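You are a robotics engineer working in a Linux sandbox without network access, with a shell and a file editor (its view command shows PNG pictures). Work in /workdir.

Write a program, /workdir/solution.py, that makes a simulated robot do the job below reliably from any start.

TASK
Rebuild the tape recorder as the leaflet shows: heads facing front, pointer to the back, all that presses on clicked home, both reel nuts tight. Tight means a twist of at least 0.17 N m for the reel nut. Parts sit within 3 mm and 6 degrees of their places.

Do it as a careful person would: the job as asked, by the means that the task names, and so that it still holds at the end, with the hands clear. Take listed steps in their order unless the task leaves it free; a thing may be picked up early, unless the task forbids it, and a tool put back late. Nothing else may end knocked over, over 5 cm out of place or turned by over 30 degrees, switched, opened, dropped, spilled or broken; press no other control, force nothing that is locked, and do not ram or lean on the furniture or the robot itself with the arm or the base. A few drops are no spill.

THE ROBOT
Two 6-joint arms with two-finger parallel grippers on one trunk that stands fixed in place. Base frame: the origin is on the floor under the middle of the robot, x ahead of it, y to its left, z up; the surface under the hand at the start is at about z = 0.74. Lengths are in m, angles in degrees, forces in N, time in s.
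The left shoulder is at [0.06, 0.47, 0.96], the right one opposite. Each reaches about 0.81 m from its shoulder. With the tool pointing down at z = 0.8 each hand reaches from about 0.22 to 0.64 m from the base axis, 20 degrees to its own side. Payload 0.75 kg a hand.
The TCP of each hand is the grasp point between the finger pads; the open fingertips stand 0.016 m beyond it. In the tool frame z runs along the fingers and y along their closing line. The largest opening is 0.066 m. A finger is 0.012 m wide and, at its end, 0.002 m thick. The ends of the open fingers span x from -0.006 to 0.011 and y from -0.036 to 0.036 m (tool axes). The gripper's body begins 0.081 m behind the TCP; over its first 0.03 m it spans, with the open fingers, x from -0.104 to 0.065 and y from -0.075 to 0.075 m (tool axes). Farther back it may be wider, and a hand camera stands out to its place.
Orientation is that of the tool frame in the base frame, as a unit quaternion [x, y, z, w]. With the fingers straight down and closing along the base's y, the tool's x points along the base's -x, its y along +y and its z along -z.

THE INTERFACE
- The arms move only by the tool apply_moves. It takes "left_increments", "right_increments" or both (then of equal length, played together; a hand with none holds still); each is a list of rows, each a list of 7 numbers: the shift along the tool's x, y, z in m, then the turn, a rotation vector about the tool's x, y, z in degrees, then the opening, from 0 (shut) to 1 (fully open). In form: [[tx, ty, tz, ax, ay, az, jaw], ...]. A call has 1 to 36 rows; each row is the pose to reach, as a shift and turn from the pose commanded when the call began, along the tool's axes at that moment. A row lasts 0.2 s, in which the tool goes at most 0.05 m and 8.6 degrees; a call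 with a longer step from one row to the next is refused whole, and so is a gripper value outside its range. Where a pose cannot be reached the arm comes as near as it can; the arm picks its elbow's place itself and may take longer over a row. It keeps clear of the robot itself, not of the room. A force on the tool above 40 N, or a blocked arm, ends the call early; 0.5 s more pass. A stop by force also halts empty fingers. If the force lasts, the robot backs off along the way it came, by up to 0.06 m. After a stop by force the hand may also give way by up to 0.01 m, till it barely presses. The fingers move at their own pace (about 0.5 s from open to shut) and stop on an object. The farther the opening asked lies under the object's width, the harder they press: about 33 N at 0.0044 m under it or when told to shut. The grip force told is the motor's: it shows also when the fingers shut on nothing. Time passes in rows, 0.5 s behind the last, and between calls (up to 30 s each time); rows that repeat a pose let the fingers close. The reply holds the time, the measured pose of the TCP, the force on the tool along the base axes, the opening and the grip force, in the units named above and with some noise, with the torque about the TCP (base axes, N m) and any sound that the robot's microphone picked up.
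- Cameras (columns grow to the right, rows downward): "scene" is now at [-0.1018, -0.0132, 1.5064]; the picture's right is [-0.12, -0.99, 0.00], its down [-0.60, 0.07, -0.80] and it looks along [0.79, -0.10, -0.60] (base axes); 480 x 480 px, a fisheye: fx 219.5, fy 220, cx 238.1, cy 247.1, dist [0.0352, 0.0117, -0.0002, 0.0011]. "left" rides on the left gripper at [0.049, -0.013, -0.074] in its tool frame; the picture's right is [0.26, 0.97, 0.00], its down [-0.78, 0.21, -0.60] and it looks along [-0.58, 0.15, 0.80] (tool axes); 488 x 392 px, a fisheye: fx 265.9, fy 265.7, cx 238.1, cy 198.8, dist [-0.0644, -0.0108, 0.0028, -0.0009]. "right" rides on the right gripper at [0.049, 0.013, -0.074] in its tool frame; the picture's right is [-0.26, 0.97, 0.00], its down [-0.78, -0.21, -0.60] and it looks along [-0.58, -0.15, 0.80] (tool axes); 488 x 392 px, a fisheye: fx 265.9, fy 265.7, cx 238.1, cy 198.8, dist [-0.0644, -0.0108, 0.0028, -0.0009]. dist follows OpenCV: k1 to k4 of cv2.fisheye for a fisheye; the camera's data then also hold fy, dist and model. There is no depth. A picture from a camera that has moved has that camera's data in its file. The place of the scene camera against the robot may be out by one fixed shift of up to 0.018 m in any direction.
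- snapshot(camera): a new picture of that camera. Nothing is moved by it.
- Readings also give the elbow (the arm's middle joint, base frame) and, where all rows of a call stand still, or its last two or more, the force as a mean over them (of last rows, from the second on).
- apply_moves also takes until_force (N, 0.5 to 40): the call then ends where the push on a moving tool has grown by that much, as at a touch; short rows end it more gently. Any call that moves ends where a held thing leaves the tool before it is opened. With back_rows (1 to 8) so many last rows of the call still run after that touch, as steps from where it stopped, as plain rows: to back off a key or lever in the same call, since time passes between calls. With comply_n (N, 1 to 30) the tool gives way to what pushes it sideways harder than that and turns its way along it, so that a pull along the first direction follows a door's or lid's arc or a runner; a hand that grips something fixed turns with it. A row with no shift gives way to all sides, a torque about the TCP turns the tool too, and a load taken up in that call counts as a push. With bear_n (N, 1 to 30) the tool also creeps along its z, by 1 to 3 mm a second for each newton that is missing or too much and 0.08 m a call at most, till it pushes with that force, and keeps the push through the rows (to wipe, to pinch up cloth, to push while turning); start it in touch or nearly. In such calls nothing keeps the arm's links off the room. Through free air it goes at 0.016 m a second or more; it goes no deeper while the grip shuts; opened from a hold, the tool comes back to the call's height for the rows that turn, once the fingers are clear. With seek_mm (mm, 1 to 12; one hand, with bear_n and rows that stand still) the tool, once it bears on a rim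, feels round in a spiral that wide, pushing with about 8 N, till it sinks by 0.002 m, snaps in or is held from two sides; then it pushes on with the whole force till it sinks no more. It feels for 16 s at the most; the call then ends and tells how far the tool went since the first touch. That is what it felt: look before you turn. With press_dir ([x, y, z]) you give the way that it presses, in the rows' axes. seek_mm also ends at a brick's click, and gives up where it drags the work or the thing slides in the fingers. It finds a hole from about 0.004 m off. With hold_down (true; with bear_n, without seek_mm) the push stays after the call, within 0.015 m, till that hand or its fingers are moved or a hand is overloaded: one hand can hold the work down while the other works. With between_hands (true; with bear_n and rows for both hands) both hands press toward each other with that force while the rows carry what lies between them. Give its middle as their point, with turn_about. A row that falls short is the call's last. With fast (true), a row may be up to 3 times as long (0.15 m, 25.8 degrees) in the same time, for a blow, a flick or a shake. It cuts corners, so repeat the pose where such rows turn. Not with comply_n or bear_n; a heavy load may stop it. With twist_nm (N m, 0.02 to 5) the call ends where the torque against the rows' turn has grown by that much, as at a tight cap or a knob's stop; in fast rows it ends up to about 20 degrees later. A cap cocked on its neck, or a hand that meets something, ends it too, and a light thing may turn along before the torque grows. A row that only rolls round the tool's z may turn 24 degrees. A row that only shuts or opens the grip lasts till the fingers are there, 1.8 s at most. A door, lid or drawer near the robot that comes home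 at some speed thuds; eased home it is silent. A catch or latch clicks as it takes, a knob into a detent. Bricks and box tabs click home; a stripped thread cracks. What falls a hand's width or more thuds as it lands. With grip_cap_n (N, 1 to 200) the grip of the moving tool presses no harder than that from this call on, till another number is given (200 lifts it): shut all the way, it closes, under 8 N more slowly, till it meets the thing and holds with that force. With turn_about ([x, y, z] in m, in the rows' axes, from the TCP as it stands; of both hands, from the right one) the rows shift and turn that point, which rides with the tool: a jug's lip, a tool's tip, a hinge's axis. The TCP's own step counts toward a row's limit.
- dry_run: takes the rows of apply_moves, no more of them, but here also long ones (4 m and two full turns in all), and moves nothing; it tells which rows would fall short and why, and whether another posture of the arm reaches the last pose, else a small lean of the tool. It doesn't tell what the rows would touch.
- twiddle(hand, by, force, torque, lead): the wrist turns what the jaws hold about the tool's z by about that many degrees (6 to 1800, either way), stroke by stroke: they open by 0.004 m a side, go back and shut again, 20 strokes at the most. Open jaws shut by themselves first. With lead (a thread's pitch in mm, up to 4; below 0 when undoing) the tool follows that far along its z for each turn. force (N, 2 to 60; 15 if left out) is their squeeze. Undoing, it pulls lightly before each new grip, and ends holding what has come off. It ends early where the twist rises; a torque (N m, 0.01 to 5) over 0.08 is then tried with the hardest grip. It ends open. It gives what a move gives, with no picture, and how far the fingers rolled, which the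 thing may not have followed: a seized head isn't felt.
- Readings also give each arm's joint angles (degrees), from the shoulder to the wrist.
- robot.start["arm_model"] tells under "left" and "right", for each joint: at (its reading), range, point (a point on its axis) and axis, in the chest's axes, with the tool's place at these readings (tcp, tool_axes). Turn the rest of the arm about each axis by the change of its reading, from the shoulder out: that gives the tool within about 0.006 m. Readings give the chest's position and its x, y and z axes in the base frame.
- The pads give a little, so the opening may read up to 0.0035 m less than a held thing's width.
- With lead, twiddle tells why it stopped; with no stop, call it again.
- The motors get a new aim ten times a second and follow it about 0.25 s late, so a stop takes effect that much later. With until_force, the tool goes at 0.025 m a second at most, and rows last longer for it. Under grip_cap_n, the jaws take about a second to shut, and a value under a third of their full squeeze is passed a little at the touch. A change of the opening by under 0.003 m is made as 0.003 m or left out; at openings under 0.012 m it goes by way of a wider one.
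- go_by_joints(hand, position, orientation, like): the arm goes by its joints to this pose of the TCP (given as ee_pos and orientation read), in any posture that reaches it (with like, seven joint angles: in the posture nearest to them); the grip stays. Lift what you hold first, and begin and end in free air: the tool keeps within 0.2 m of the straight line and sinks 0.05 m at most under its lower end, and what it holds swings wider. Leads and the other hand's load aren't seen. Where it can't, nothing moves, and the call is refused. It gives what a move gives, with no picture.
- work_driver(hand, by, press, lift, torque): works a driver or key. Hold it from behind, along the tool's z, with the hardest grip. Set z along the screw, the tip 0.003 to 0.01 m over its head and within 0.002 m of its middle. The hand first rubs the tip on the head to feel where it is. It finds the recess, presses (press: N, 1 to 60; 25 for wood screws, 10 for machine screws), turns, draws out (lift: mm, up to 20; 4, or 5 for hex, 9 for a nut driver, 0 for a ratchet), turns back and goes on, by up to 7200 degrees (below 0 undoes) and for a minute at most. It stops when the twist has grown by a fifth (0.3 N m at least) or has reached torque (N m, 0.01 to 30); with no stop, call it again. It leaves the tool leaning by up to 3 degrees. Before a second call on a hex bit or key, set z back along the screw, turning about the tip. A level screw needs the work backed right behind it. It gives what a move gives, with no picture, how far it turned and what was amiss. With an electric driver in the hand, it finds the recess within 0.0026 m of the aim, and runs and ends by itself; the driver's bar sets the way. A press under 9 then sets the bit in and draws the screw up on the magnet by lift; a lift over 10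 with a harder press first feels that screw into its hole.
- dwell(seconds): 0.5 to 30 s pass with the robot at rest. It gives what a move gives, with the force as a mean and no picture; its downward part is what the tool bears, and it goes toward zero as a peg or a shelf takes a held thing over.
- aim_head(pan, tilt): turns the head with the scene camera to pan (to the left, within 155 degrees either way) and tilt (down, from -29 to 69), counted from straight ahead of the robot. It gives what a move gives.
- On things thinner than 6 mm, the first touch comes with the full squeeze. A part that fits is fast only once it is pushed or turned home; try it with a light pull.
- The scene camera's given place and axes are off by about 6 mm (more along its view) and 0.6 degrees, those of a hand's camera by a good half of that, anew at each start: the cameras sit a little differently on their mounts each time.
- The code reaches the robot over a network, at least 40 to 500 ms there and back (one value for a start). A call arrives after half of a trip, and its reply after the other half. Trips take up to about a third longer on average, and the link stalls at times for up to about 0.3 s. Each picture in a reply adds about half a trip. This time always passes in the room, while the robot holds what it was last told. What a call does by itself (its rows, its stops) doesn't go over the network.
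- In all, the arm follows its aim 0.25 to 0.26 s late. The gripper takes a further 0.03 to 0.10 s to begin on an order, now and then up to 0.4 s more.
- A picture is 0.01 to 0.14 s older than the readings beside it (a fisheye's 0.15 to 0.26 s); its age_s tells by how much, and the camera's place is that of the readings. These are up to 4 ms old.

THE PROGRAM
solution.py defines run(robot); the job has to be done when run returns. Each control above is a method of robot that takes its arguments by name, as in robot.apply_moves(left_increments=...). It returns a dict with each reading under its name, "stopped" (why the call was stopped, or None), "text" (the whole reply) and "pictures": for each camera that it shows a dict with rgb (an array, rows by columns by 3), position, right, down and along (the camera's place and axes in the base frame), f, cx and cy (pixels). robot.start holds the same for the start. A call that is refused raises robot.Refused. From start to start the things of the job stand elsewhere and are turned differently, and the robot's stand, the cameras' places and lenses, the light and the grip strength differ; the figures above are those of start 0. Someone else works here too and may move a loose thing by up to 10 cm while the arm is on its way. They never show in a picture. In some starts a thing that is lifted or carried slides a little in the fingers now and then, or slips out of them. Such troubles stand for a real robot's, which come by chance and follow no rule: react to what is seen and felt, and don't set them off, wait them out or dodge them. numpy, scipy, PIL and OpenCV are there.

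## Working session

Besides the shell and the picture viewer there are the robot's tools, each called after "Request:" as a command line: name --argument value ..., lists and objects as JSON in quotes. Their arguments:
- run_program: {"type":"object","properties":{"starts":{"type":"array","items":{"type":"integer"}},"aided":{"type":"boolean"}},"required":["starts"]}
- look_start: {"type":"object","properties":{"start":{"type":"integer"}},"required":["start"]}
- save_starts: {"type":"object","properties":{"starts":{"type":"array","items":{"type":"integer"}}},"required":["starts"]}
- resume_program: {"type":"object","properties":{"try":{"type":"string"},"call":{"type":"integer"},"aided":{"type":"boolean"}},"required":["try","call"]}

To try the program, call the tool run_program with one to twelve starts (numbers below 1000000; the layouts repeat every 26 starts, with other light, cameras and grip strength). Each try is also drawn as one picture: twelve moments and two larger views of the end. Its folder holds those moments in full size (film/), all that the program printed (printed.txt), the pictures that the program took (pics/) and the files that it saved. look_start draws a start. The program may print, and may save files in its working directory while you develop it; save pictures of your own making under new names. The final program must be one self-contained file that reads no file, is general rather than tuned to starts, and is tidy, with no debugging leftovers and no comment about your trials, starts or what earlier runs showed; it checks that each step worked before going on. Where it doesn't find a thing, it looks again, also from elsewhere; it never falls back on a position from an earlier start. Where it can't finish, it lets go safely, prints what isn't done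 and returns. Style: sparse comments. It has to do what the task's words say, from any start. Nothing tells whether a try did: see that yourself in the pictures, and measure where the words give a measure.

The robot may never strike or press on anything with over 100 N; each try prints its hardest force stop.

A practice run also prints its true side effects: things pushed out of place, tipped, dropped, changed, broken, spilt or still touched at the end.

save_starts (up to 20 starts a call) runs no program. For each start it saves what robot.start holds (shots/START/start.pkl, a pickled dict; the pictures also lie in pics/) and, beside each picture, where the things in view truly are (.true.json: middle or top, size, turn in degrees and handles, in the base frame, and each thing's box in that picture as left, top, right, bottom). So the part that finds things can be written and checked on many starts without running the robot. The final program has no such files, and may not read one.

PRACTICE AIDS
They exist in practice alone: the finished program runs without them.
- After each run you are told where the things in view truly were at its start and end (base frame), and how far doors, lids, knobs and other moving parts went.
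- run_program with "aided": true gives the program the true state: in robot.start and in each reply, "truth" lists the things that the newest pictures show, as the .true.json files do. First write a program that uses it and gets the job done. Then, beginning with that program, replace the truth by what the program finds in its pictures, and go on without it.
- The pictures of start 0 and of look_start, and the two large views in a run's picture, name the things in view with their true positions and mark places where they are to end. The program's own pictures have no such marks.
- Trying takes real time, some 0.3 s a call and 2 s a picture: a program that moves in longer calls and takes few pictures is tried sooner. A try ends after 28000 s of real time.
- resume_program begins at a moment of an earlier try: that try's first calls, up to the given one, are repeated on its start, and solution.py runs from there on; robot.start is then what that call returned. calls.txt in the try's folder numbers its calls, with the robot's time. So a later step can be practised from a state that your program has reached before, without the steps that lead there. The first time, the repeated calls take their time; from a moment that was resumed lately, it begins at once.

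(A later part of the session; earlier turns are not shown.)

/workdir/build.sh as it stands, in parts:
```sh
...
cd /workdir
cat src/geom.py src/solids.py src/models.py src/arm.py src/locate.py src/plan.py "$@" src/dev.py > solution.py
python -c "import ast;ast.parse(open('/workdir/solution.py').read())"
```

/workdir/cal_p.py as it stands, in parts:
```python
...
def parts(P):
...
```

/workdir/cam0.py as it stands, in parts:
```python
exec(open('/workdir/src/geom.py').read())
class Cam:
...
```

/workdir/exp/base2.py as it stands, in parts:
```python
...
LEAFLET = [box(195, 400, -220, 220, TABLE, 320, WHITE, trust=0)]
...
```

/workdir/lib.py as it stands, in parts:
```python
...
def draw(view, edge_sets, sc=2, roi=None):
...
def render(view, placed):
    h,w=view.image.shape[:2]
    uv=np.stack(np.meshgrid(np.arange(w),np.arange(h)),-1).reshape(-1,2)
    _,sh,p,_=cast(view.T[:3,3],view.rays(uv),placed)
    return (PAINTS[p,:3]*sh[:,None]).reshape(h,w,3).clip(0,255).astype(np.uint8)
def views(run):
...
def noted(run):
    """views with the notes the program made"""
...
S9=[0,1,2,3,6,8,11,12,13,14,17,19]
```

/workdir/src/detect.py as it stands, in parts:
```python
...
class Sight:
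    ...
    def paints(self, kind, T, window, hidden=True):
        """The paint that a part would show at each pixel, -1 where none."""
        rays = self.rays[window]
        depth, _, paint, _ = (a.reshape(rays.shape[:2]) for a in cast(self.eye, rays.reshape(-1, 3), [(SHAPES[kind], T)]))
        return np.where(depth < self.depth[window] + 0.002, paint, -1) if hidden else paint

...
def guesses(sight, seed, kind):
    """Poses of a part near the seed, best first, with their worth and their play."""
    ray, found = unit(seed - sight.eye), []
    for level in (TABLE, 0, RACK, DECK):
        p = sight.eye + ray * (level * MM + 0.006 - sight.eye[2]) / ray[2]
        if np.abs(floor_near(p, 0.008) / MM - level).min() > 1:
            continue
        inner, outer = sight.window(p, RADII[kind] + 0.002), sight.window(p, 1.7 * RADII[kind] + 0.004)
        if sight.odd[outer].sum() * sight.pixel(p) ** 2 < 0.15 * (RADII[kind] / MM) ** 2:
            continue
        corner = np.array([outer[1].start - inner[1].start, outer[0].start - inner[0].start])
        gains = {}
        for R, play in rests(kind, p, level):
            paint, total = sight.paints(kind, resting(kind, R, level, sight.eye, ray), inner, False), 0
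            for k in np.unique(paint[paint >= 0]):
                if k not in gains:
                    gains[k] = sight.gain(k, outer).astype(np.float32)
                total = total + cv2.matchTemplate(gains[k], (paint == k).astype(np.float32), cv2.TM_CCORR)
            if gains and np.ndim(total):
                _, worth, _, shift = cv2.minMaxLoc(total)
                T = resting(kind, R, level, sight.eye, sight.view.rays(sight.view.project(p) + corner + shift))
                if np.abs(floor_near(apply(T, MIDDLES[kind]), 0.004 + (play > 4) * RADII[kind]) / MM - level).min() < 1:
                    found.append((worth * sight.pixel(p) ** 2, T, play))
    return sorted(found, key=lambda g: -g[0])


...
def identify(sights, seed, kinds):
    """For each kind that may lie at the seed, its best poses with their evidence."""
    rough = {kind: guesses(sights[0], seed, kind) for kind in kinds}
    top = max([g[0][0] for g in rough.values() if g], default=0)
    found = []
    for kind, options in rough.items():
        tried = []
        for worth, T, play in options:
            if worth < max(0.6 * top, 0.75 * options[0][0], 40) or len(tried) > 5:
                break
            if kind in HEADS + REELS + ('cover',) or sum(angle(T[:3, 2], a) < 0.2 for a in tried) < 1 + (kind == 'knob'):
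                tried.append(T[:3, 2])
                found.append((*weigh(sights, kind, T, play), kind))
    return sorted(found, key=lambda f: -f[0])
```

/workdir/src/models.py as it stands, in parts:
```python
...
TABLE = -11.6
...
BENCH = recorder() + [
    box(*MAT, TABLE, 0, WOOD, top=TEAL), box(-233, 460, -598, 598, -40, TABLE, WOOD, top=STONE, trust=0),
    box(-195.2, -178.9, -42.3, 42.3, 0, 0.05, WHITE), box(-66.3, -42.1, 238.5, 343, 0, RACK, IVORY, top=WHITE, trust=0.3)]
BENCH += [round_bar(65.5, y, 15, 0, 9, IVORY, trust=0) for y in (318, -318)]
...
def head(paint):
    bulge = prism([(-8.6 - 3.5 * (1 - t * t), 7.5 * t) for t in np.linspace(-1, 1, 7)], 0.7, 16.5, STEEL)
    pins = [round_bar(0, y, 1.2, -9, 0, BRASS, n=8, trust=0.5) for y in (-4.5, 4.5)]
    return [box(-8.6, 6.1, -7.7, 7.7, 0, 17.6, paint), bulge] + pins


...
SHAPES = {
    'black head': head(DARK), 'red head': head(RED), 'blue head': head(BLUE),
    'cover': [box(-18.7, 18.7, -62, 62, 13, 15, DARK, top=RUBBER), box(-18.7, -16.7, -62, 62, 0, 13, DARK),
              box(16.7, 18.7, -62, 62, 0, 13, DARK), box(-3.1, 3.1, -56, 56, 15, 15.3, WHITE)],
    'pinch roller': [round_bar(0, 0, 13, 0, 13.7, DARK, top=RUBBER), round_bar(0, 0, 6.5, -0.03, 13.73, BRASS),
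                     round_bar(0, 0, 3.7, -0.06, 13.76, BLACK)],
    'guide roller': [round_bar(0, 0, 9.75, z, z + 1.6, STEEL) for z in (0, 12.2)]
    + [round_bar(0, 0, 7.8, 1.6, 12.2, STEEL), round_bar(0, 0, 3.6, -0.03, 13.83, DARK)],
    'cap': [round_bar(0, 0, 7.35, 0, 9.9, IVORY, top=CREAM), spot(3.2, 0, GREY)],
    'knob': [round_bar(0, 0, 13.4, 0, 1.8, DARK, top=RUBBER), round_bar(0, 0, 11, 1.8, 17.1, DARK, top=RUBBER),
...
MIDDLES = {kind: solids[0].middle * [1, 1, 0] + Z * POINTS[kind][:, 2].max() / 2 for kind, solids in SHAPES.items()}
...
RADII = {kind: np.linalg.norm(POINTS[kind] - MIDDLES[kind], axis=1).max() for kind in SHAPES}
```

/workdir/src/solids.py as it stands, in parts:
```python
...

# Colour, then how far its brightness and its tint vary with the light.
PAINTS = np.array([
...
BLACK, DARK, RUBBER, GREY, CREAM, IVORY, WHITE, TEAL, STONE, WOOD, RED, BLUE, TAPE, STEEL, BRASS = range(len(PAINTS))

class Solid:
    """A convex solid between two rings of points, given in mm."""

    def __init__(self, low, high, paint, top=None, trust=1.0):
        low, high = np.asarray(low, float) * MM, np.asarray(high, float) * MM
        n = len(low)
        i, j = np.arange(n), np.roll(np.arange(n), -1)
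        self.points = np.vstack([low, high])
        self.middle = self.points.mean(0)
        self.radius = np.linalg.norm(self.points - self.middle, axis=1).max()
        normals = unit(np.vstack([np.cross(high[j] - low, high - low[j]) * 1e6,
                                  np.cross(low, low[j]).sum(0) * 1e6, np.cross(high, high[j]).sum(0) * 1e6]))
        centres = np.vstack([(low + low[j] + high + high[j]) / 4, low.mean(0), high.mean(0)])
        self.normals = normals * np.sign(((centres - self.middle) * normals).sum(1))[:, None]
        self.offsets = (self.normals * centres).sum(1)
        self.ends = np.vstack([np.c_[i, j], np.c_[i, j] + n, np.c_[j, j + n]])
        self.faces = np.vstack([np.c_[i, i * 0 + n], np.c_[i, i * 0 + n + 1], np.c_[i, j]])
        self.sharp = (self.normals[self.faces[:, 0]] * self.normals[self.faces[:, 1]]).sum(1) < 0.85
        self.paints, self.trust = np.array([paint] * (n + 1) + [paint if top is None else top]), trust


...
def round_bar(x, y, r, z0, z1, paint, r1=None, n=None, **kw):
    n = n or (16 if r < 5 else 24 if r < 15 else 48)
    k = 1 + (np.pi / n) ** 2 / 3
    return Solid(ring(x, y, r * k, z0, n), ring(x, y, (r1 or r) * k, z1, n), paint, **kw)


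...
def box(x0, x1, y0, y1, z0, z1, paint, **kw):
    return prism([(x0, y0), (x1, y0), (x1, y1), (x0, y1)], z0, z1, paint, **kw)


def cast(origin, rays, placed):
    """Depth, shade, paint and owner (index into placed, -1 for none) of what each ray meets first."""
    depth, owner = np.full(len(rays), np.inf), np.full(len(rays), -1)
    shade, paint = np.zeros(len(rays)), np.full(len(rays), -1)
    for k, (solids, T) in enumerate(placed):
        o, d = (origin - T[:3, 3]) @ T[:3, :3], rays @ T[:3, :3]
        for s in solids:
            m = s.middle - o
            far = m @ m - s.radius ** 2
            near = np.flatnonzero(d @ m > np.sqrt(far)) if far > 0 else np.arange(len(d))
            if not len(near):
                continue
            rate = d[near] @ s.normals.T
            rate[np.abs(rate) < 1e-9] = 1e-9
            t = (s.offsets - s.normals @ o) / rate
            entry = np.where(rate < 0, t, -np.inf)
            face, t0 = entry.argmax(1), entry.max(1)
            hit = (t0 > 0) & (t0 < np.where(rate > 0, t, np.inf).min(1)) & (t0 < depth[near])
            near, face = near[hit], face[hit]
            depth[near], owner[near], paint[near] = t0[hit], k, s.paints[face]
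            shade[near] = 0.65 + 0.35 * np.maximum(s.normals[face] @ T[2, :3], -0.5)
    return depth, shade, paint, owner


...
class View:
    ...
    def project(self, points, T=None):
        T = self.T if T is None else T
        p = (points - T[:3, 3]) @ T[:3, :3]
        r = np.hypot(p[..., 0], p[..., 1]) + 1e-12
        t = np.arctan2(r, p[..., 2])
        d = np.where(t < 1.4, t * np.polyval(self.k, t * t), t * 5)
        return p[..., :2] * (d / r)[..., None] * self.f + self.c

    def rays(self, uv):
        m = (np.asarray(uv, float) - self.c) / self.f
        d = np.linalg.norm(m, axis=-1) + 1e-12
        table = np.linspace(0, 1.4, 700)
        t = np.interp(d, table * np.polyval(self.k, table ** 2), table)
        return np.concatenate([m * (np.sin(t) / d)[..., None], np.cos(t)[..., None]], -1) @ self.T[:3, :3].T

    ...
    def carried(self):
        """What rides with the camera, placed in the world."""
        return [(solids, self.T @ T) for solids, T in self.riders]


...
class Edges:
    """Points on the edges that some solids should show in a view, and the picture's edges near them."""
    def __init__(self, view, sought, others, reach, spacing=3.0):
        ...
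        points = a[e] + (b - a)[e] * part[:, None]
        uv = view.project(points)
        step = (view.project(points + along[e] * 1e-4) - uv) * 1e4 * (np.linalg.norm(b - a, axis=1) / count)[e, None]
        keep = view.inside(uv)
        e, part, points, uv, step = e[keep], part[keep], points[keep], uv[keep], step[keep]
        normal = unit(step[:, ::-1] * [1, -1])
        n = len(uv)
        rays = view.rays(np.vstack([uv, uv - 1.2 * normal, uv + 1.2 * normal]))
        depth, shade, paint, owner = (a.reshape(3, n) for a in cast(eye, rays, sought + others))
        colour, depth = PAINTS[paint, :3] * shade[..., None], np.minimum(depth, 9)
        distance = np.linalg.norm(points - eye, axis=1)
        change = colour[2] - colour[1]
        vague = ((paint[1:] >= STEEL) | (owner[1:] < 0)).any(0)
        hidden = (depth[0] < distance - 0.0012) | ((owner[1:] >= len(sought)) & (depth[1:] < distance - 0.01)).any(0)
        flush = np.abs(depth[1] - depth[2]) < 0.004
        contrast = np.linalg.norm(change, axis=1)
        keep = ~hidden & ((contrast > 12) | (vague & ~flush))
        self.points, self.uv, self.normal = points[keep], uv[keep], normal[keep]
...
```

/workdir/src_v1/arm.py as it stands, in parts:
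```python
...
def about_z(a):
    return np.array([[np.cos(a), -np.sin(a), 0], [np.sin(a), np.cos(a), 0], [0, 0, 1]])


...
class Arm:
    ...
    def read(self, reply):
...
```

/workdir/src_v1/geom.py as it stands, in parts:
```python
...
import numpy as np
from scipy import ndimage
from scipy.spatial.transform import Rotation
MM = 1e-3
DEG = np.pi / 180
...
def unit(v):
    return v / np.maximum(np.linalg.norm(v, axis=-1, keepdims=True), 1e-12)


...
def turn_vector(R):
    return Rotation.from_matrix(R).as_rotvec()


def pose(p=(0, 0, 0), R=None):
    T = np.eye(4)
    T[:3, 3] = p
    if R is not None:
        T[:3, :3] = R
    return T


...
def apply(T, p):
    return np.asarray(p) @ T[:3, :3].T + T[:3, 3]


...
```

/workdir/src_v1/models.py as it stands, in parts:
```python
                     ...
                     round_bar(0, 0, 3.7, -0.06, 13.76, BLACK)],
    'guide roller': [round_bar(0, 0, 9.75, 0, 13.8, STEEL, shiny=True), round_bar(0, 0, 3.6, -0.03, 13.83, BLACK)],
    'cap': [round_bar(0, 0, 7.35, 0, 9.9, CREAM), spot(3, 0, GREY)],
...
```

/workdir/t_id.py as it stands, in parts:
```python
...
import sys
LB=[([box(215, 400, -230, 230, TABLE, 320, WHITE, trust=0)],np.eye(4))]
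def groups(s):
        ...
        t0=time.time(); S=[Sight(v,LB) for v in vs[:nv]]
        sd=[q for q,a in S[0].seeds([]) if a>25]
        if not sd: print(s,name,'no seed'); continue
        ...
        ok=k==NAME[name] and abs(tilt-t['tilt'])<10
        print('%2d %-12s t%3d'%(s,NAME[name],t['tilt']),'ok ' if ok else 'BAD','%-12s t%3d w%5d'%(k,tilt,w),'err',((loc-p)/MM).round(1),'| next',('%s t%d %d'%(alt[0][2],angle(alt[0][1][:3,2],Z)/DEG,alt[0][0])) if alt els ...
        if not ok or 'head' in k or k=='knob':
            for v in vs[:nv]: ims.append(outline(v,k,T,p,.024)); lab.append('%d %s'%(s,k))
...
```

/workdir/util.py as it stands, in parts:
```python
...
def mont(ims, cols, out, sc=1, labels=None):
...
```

```bash
cd /workdir && python - <<'E'
import re
s=open('src/solids.py').read()
a=s.index('# Colour, then how'); b=s.index('class Solid')
s=s[:a]+'''# The colour of a level face, then how far its brightness and its tint vary with the light.
PAINTS = np.array([
    (24, 21, 16, 0.55, 0.2), (80, 71, 63, 0.3, 0.035), (135, 118, 92, 0.35, 0.07), (232, 221, 184, 0.18, 0.07),
    (212, 205, 186, 0.28, 0.06), (100, 141, 131, 0.25, 0.06), (187, 171, 151, 0.25, 0.04), (240, 185, 120, 0.4, 0.1),
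    (190, 68, 54, 0.38, 0.24), (100, 122, 178, 0.3, 0.11), (128, 77, 52, 0.4, 0.2), (190, 185, 168, 0.45, 0.08),
    (135, 110, 55, 0.45, 0.19)])
BLACK, DARK, GREY, CREAM, WHITE, TEAL, STONE, WOOD, RED, BLUE, TAPE, STEEL, BRASS = range(len(PAINTS))


'''+s[b:]
s=s.replace('"""Depth, shade, paint and owner (index into placed, -1 for none) of what each ray meets first."""','"""Depth, steepness, paint and owner (index into placed, -1 for none) of what each ray meets first."""')
s=s.replace("shade[near] = 0.65 + 0.35 * np.maximum(s.normals[face] @ T[2, :3], -0.5)","steep[near] = np.minimum(1 - s.normals[face] @ T[2, :3], 1.2)")
s=s.replace("shade, paint = np.zeros","steep, paint = np.zeros").replace("return depth, shade, paint, owner","return depth, steep, paint, owner")
s=s.replace("depth, shade, paint, owner = (a.reshape(3, n)","depth, steep, paint, owner = (a.reshape(3, n)").replace("PAINTS[paint, :3] * shade[..., None]","PAINTS[paint, :3] * np.exp(-0.7 * steep[..., None])")
open('src/solids.py','w').write(s)
s=open('src/models.py').read()
s=s.replace("DARK, top=RUBBER","DARK").replace("IVORY, top=CREAM","CREAM").replace("IVORY, top=WHITE","WHITE").replace("IVORY","WHITE").replace("RUBBER","DARK")
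s=s.replace("round_bar(0, 0, 3.6, -0.03, 13.83, DARK)","round_bar(0, 0, 3.6, -0.03, 13.83, BLACK)")
open('src/models.py','w').write(s)
s=open('lib.py').read()
s=s.replace("PAINTS[p,:3]*sh[:,None]","PAINTS[p,:3]*np.exp(-.7*sh[:,None])")
open('lib.py','w').write(s)
E
cat > /tmp/head.py <<'E'


# ---------------------------------------------------------------- finding the parts

def tones(rgb):
    r, g, b = np.moveaxis(np.log(rgb + 10), -1, 0)
    return np.stack([(r + g + b) / 3, r - g, b - (r + g) / 2], -1).astype(np.float32)


# A coat is a paint on a level, a sloping or an upright face.
TONES = (tones(PAINTS[:, None, :3]) - np.outer([0, 0.35, 0.68], X)).reshape(-1, 3).astype(np.float32)
SPREADS = (PAINTS[:, None, [3, 4, 4]] + np.outer([0, 0.4, 1], [0.06, 0.07, 0.04])).reshape(-1, 3).astype(np.float32)
GROUND = (3 * TEAL, 3 * STONE, 3 * CREAM)
STRANGE = 0.5


def coats(eye, rays, placed):
    depth, steep, paint, owner = (a.reshape(rays.shape[:2]) for a in cast(eye, rays.reshape(-1, 3), placed))
    return depth, 3 * paint + np.digitize(steep, (0.2, 0.65)), owner


def surprise(miss, spread):
    return np.minimum(0.5 * ((miss / spread) ** 2).sum(-1) + np.log(spread).sum(-1), STRANGE)


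def smooth_ground(tone, inside):
    """The tone of a plain surface without what lies on it."""
    small, inside = tone[::3, ::3], inside[::3, ::3]
    guess = np.median(small[inside], 0) + 0 * small
    for width, spread in ((16, (0.3, 0.07, 0.07)), (8, (0.22, 0.06, 0.05)), (4, (0.15, 0.05, 0.04)), (3, (0.1, 0.04, 0.03))):
        w = (inside * np.exp(-(((small - guess) / spread) ** 2).sum(-1) ** 2 / 8)).astype(np.float32)
        total = cv2.GaussianBlur(w, (0, 0), width)[..., None]
        guess = (cv2.GaussianBlur(small * w[..., None], (0, 0), width) + 0.02 * guess) / (total + 0.02)
    return cv2.resize(guess.astype(np.float32), None, fx=3, fy=3)[:tone.shape[0], :tone.shape[1]]


def square(n):
    return np.ones((n, n), np.uint8)


class Sight:
    """A located view, compared pixel by pixel with the bare bench."""

    def __init__(self, view, others):
        self.view, self.eye = view, view.T[:3, 3]
        h, w = view.image.shape[:2]
        uv = np.stack(np.meshgrid(np.arange(w), np.arange(h)), -1)
        self.rays = view.rays(uv).astype(np.float32)
        depth, coat, owner = coats(self.eye, self.rays, [(BENCH, np.eye(4))] + others + view.carried())
        self.depth = depth.astype(np.float32)
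        self.known = cv2.erode(((owner == 0) & view.inside(uv, 4)).astype(np.uint8), square(5)) > 0
        self.tone = tones(view.image)
        plain = self.known & np.isin(coat, GROUND)
        self.tone -= np.median((self.tone - TONES[coat])[plain], 0) if plain.any() else 0
        mean, spread = TONES[coat], SPREADS[coat]
        grain = ndimage.gaussian_gradient_magnitude(self.tone[..., 0], 0.8)
        rough = np.zeros((h, w), np.float32)
        for k in GROUND:
            inside = self.known & (coat == k)
            if inside[::3, ::3].sum() > 30:
                mean[inside], spread[inside] = smooth_ground(self.tone, inside)[inside], (0.08, 0.035, 0.03)
                core = cv2.erode(inside.astype(np.uint8), square(9)) > 0
                rough[core] = np.clip(grain[core] / (0.008 + 1.2 * np.median(grain[inside])) - 1.5, 0, 4)
        rim = cv2.dilate((coat // 3 == WOOD).astype(np.uint8), square(7)) | cv2.morphologyEx(
            (coat == 3 * TEAL).astype(np.uint8), cv2.MORPH_GRADIENT, square(5)) & cv2.dilate((coat == 3 * STONE).astype(np.uint8), square(5))
        spread = cv2.dilate(spread, square(3))
        miss = np.minimum(self.tone - cv2.erode(mean, square(5)), 0) + np.maximum(self.tone - cv2.dilate(mean, square(5)), 0)
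        miss[..., 0] *= np.where(miss[..., 0] < 0, np.clip(spread[..., 0] / 0.3, 0.55, 1), 1)
        self.bare = np.minimum(surprise(miss, spread) + rough, STRANGE)
        self.bare[rim > 0] = np.minimum(self.bare, surprise(self.tone - TONES[3 * WOOD + 1], SPREADS[3 * WOOD + 1]))[rim > 0]
        self.odd = self.known & (np.isin(coat, GROUND) | (coat // 3 == WHITE)) & (self.bare > np.where(plain, -4, -1))

    def window(self, p, radius):
        """The rows and columns round a point."""
        u, v = self.view.project(p)
        r = 1.15 * radius / np.linalg.norm(p - self.eye) * self.view.f[0] + 1
        return np.s_[max(0, int(v - r)):max(0, int(v + r + 2)), max(0, int(u - r)):max(0, int(u + r + 2))]

    def coat(self, kind, T, window, hidden=True):
        """The coat that a part would show at each pixel, below 0 where none."""
        depth, coat, _ = coats(self.eye, self.rays[window], [(SHAPES[kind], T)])
        return np.where(depth < self.depth[window] + 0.002, coat, -1) if hidden else coat

    def gain(self, coat, window, light=0.0, trust=1.0):
        """How much better than the bare bench these coats explain each pixel."""
        g = self.bare[window] - surprise(self.tone[window] - TONES[coat] - X * light, SPREADS[coat] * [trust, 1, 1])
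        return np.where(self.known[window] & (coat >= 0), np.maximum(g, -5), 0).astype(np.float32)

    def worth(self, kind, T):
        """The evidence for a part, summed over its square millimetres."""
        middle = apply(T, MIDDLES[kind])
        window = self.window(middle, RADII[kind])
        coat = self.coat(kind, T, window)
        if not (coat >= 0).any():
            return 0.0
        light = np.clip(np.median((self.tone[window] - TONES[coat])[coat >= 0, 0]), -0.45, 0.45)
        return self.gain(coat, window, light, 0.8).sum() * self.pixel(middle) ** 2

    def pixel(self, p):
        return np.linalg.norm(p - self.eye) / self.view.f[0] / MM

    def shows(self, p, radius=0.008):
        """The share of the surroundings of a point that is in plain sight."""
        if not self.view.inside(self.view.project(p), 6):
            return 0.0
        window = self.window(p, radius)
        return float((self.known[window] & (self.depth[window] > np.linalg.norm(p - self.eye) - 0.02)).mean())

    def seeds(self, parts):
        """The middles and areas (mm2) of the patches that neither the bench nor these parts explain."""
        odd = self.odd.astype(np.uint8)
        for kind, T in parts:
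            if self.view.inside(self.view.project(apply(T, MIDDLES[kind])), -40):
                window = self.window(apply(T, MIDDLES[kind]), RADII[kind] + 0.006)
                if odd[window].size:
                    odd[window] &= 1 - cv2.dilate((self.coat(kind, T, window) >= 0).astype(np.uint8), square(9))
        odd = cv2.morphologyEx(cv2.morphologyEx(odd, cv2.MORPH_CLOSE, square(5)), cv2.MORPH_OPEN, square(5))
        _, labels, stats, middles = cv2.connectedComponentsWithStats(odd)
        found = []
        for k in range(1, len(stats)):
            ray = self.view.rays(middles[k])
            level = self.eye[2] + np.median((self.depth * self.rays[..., 2])[(labels == k) & self.known])
            p = self.eye + ray * (level + 0.006 - self.eye[2]) / ray[2]
            found.append((p, stats[k, 4] * self.pixel(p) ** 2))
        return found
E
python - <<'E'
s=open('/workdir/src/detect.py').read()
s=open('/tmp/head.py').read()+s[s.index('\n\nFLOOR = '):]
s=s.replace("paint, total = sight.paints(","coat, total = sight.coat(").replace("np.unique(paint[paint >= 0])","np.unique(coat[coat >= 0])").replace("(paint == k).astype","(coat == k).astype").replace("sight.gain(k, outer).astype(np.float32)","sight.gain(k, outer)")
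open('/workdir/src/detect.py','w').write(s)
s=open('/workdir/t_id.py').read()
s=s.replace("        print('%2d %-12s t%3d'","        if not ok or (alt and alt[0][0]>.85*w) or np.abs(loc-p).max()>.002: print('%2d %-12s t%3d'")
s=s.replace("if not ok or 'head' in k or k=='knob':","if not ok or np.abs(loc-p).max()>.003:")
s=s.replace("LB=[([box(215, 400, -230, 230, TABLE, 320, WHITE, trust=0)],np.eye(4))]","LB=[([box(235, 400, -230, 230, TABLE, 320, WHITE, trust=0)],np.eye(4))]")
open('/workdir/t_id.py','w').write(s)
E
cat > rid.sh <<'E'
export OMP_NUM_THREADS=1 OPENBLAS_NUM_THREADS=1; rm -f v/a0.png v/a11.png; (python t_id.py $1 0 1 2 3 6 8 > /tmp/o1 2>&1 &  python t_id.py $1 11 12 13 14 17 19 > /tmp/o2 2>&1; wait); cat /tmp/o1 /tmp/o2
python -c "
from util import *
L=[cv2.imread(f)[...,::-1] for f in ('v/a0.png','v/a11.png') if glob.glob(f)]
cv2.imwrite('v/a.png',np.vstack(L)[...,::-1])"
E
bash rid.sh 2
```

```text
 0 black head   t 90 ok  black head   t 89 w 2545 err [-0.1  0.5  0.3] | next black head t90 2217 2.5s
 1 cap          t  0 BAD cap          t 15 w  787 err [ 2.9  1.5 -1.2] | next cap t179 419 4.5s
 1 pinch roller t 36 ok  pinch roller t 33 w 2053 err [ 0.7 -0.4  3.4] | next nut t34 2039 2.8s
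 1 blue head    t 90 ok  blue head    t 90 w 2006 err [-0.3  1.2  0.7] | next blue head t90 1710 2.1s
 2 cap          t 86 ok  cap          t 89 w 1045 err [-0.7  0.2  0.4] | next cap t0 942 2.5s
 3 cap          t180 ok  cap          t179 w 1023 err [ 1.1  0.6 -0.1] | next cap t0 883 2.6s
 3 knob         t  0 BAD cover        t  3 w17806 err [70.4 18.7  6.3] | next  2.6s
 6 pinch roller t 37 ok  pinch roller t 37 w 2972 err [-1.2  0.2  2.3] | next nut t35 2264 2.6s
 6 cap          t  0 BAD cap          t179 w 1025 err [-0.   0.1  0.1] | next cap t93 764 2.1s
 8 pinch roller t 32 ok  pinch roller t 31 w 2621 err [0.  0.5 2. ] | next knob t179 2051 2.6s
8 guide roller nothing
11 cap          t  0 BAD cap          t179 w 1160 err [ 0.2 -0.1 -0.3] | next cap t92 650 2.6s
11 nut          t  0 ok  nut          t  0 w 3368 err [ 0.4  0.1 -1.1] | next nut t179 3049 2.5s
11 black head   t 90 BAD cover        t  0 w-4171 err [-4.3 52.7 -0.4] | next  2.2s
11 blue head    t 90 BAD cover        t  1 w28571 err [-46.   -0.4   0.2] | next  2.0s
12 cap          t180 ok  cap          t179 w  889 err [0.1 0.6 0.5] | next cap t0 779 2.7s
17 guide roller t 90 BAD cap          t 96 w  342 err [-0.5 -2.2 -1.3] | next cap t84 334 2.7s
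17 black head   t  8 ok  black head   t  6 w  802 err [ 2.2 -1.4 -1.3] | next guide roller t90 527 2.5s
19 blue head    t 90 ok  blue head    t 90 w 2044 err [ 0.5  0.8 -0.4] | next blue head t89 1743 2.0s
```

View /workdir/v/a.png

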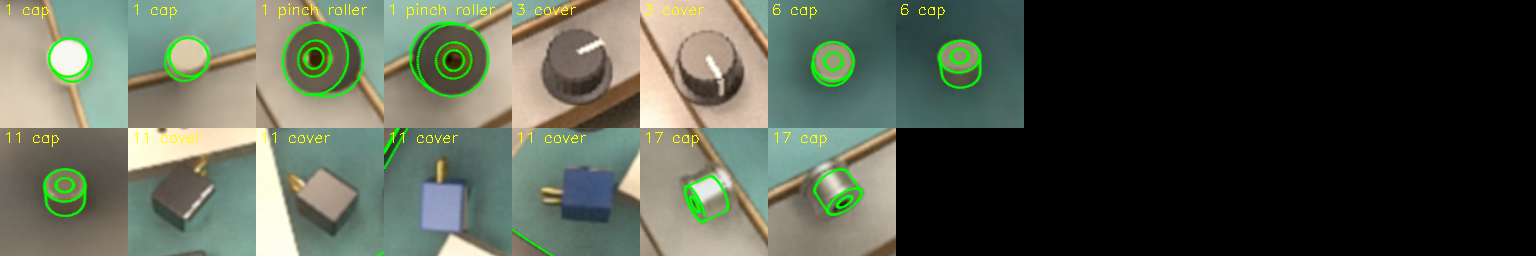

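```bash
cd /workdir && python - <<'E'
s=open('/workdir/src/detect.py').read()
s=s.replace("""        rim = cv2.dilate((coat // 3""","""        share = cv2.GaussianBlur(plain[::3, ::3].astype(np.float32), (0, 0), 4) + 0.01
        light = cv2.GaussianBlur((plain * (mean - TONES[coat])[..., 0])[::3, ::3], (0, 0), 4) / share
        light = 0.8 * cv2.resize(light, None, fx=3, fy=3)[:h, :w]
        self.tone[..., 0] -= light
        mean[..., 0] -= light * plain
        rim = cv2.dilate((coat // 3""")
s=s.replace("if worth < max(0.6 * top, 0.75 * options[0][0], 40) or len(tried) > 5:","if worth < max(0.7 * top - 500, 0.8 * options[0][0] - 200, -200) or len(tried) > 5:")
a=s.index("    def seeds(self, parts):"); b=s.index("        odd = cv2.morphologyEx(cv2.morph")
s=s[:a]+'''    def explain(self, kind, T):
        """Leave out the pixels of a part that has been found."""
        if self.view.inside(self.view.project(apply(T, MIDDLES[kind])), -60):
            window = self.window(apply(T, MIDDLES[kind]), RADII[kind] + 0.008)
            if self.odd[window].size:
                shown = (self.coat(kind, T, window) >= 0).astype(np.uint8)
                self.known[window] &= shown == 0
                self.odd[window] &= cv2.dilate(shown, square(9)) == 0

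    def seeds(self):
        """The middles and areas (mm2) of the patches that nothing explains."""
        odd = self.odd.astype(np.uint8)
'''+s[b:]
s=s.replace("(labels == k) & self.known]","(labels == k) & (self.depth < 2)]")
s+='''

def best_sights(sights, p, n=3):
    """The sights that show a point best, from different directions."""
    merit = np.array([s.shows(p) ** 2 / s.pixel(p) ** 2 for s in sights])
    rays, chosen = unit(p - np.array([s.eye for s in sights])), []
    while len(chosen) < n and merit.max() > (0.3 if chosen else 0.1):
        chosen.append(sights[merit.argmax()])
        merit = merit * (1 - np.exp(-((rays - rays[merit.argmax()]) ** 2).sum(1) / 0.05))
    return chosen


class Part:
    """A loose thing: what it may be, and what it is taken for."""

    def __init__(self, options):
        self.options = options
        _, self.T, self.kind = options[0]

    @property
    def middle(self):
        return apply(self.T, MIDDLES[self.kind])

    @property
    def placed(self):
        return SHAPES[self.kind], self.T


def find_parts(sights, kinds, known=()):
    """All parts of these kinds that the sights show, beside the known ones."""
    for sight in sights:
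        for part in known:
            sight.explain(part.kind, part.T)
    found, tried = [], []
    seeds = [[] for _ in sights]
    stale = range(len(sights))
    while True:
        for i in stale:
            s = sights[i]
            seeds[i] = [(area ** 0.3 / s.pixel(p) * s.shows(p), p) for p, area in s.seeds() if area > 45 and s.pixel(p) < 1.4]
        fresh = [(merit, p) for group in seeds for merit, p in group
                 if merit > 1 and all(np.linalg.norm(p - q) > 0.012 for q in tried)]
        if not fresh:
            return found
        p = max(fresh, key=lambda f: f[0])[1]
        chosen = best_sights(sights, p)
        options = identify(chosen, p, kinds) if chosen else []
        stale = []
        if options and options[0][0] > 250:
            part = Part(options)
            if all(np.linalg.norm(part.middle - other.middle) > 0.012 for other in [*known, *found]):
                found.append(part)
                stale = range(len(sights))
                for s in sights:
                    s.explain(part.kind, part.T)
                if np.linalg.norm(part.middle - p) > 0.012:
                    continue
        tried.append(p)


def sort_out(parts, wanted):
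    """Share the wanted kinds out among the parts; gives those that got one."""
    worth = np.array([[max([w for w, _, k in part.options if k == kind], default=0) / part.options[0][0] ** 0.5
                       for kind in wanted] for part in parts]).reshape(len(parts), len(wanted))
    chosen = []
    for i, j in zip(*optimize.linear_sum_assignment(-np.maximum(worth, 0))):
        if worth[i, j] > 5:
            _, parts[i].T, parts[i].kind = next(o for o in parts[i].options if o[2] == wanted[j])
            chosen.append(parts[i])
    return chosen


def find_leaflet(views):
    """The pose of the leaflet, by its bright border against what lies behind."""
    corners = LEAFLET[0].points[[0, 1, 5, 4]]
    t = np.linspace(0.03, 0.97, 32)[:, None]
    rim = np.vstack([a + (b - a) * t for a, b in zip(corners, np.roll(corners, -1, 0))])
    inward = np.repeat(unit(np.roll(corners, -2, 0) - np.roll(corners, -1, 0)), len(t), 0)
    maps = []
    for view in views:
        h, w = view.image.shape[:2]
        uv = np.stack(np.meshgrid(np.arange(0, w, 4), np.arange(0, h, 4)), -1)
        depth, _, owner = coats(view.T[:3, 3], view.rays(uv), [(BENCH[:2], np.eye(4))] + view.carried())
        hidden = cv2.resize(cv2.dilate((owner >= 0).astype(np.uint8), square(3)), (w, h)) > 0
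        maps.append(np.where(hidden, np.nan, cv2.GaussianBlur(tones(view.image)[..., 0], (0, 0), 1)))
    best = np.array([0.24, 0, 0])
    for span, n, width in (((0.08, 0.08, 0.24), (17, 17, 13), 0.008), ((0.01, 0.01, 0.04), (9, 9, 9), 0.004)):
        grid = np.stack(np.meshgrid(*[np.linspace(-s, s, k) for s, k in zip(span, n)]), -1).reshape(-1, 3) + best
        frames = np.array([pose([x, y, TABLE * MM], about_z(a)) for x, y, a in grid])
        points = np.stack([rim + inward * width, rim - inward * width]) @ np.swapaxes(frames[:, None, :3, :3], -1, -2)
        score = 0
        for view, light in zip(views, maps):
            uv = view.project(points + frames[:, None, None, :3, 3])
            seen = view.inside(uv)
            u, v = np.moveaxis((uv * seen[..., None]).round().astype(int), -1, 0)
            value = np.where(seen, light[v, u], np.nan)
            score = score + np.nansum(np.clip(value[:, 0] - value[:, 1], -0.15, 0.2), 1)
        best = grid[score.argmax()]
    return frames[score.argmax()]
'''
open('/workdir/src/detect.py','w').write(s)
s=open('/workdir/src/geom.py').read()
s=s.replace("from scipy import ndimage","from scipy import ndimage, optimize")
open('/workdir/src/geom.py','w').write(s)
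s=open('/workdir/t_id.py').read()
s=s.replace("S[0].seeds([])","S[0].seeds()")
open('/workdir/t_id.py','w').write(s)
E
cat > t1.py <<'E'
from lib import *
ims=[];L={}
for s in S9:
    V=[v for v in noted((9,s))[:16] if v.info['support']>.5]
    t=time.time(); T=find_leaflet(V); L[s]=T; print(s,T[:2,3]/MM,turn_vector(T[:3,:3])[2]/DEG,'%.1fs'%(time.time()-t))
    for v in (V[6],V[-2]):
        ims.append(draw(v,[Edges(v,[(LEAFLET,T)],[],4)],1))
pickle.dump(L,open('leaf.pkl','wb'))
mont(ims,6,'v/a.png',.6)
E
python t1.py
```

```text
0 [232.5 -25. ] 8.59436692696235 1.6s
1 [237.5  10. ] -3.437746770784938 1.5s
2 [270.   17.5] -8.021409131831524 1.5s
3 [222.5 -12.5] 3.437746770784939 1.5s
6 [252.5 -45. ] 13.750987083139758 1.5s
8 [240. -10.] 1.718873385392472 1.6s
11 [240.   12.5] -9.740282517223996 1.5s
12 [207.5  10. ] 8.59436692696235 1.5s
13 [260. -45.] 11.459155902616466 1.5s
14 [220.  45.] -6.875493541569878 1.5s
17 [242.5  32.5] -3.4377467707849374 1.6s
19 [200.  30.] -2.2918311805232916 1.5s
```

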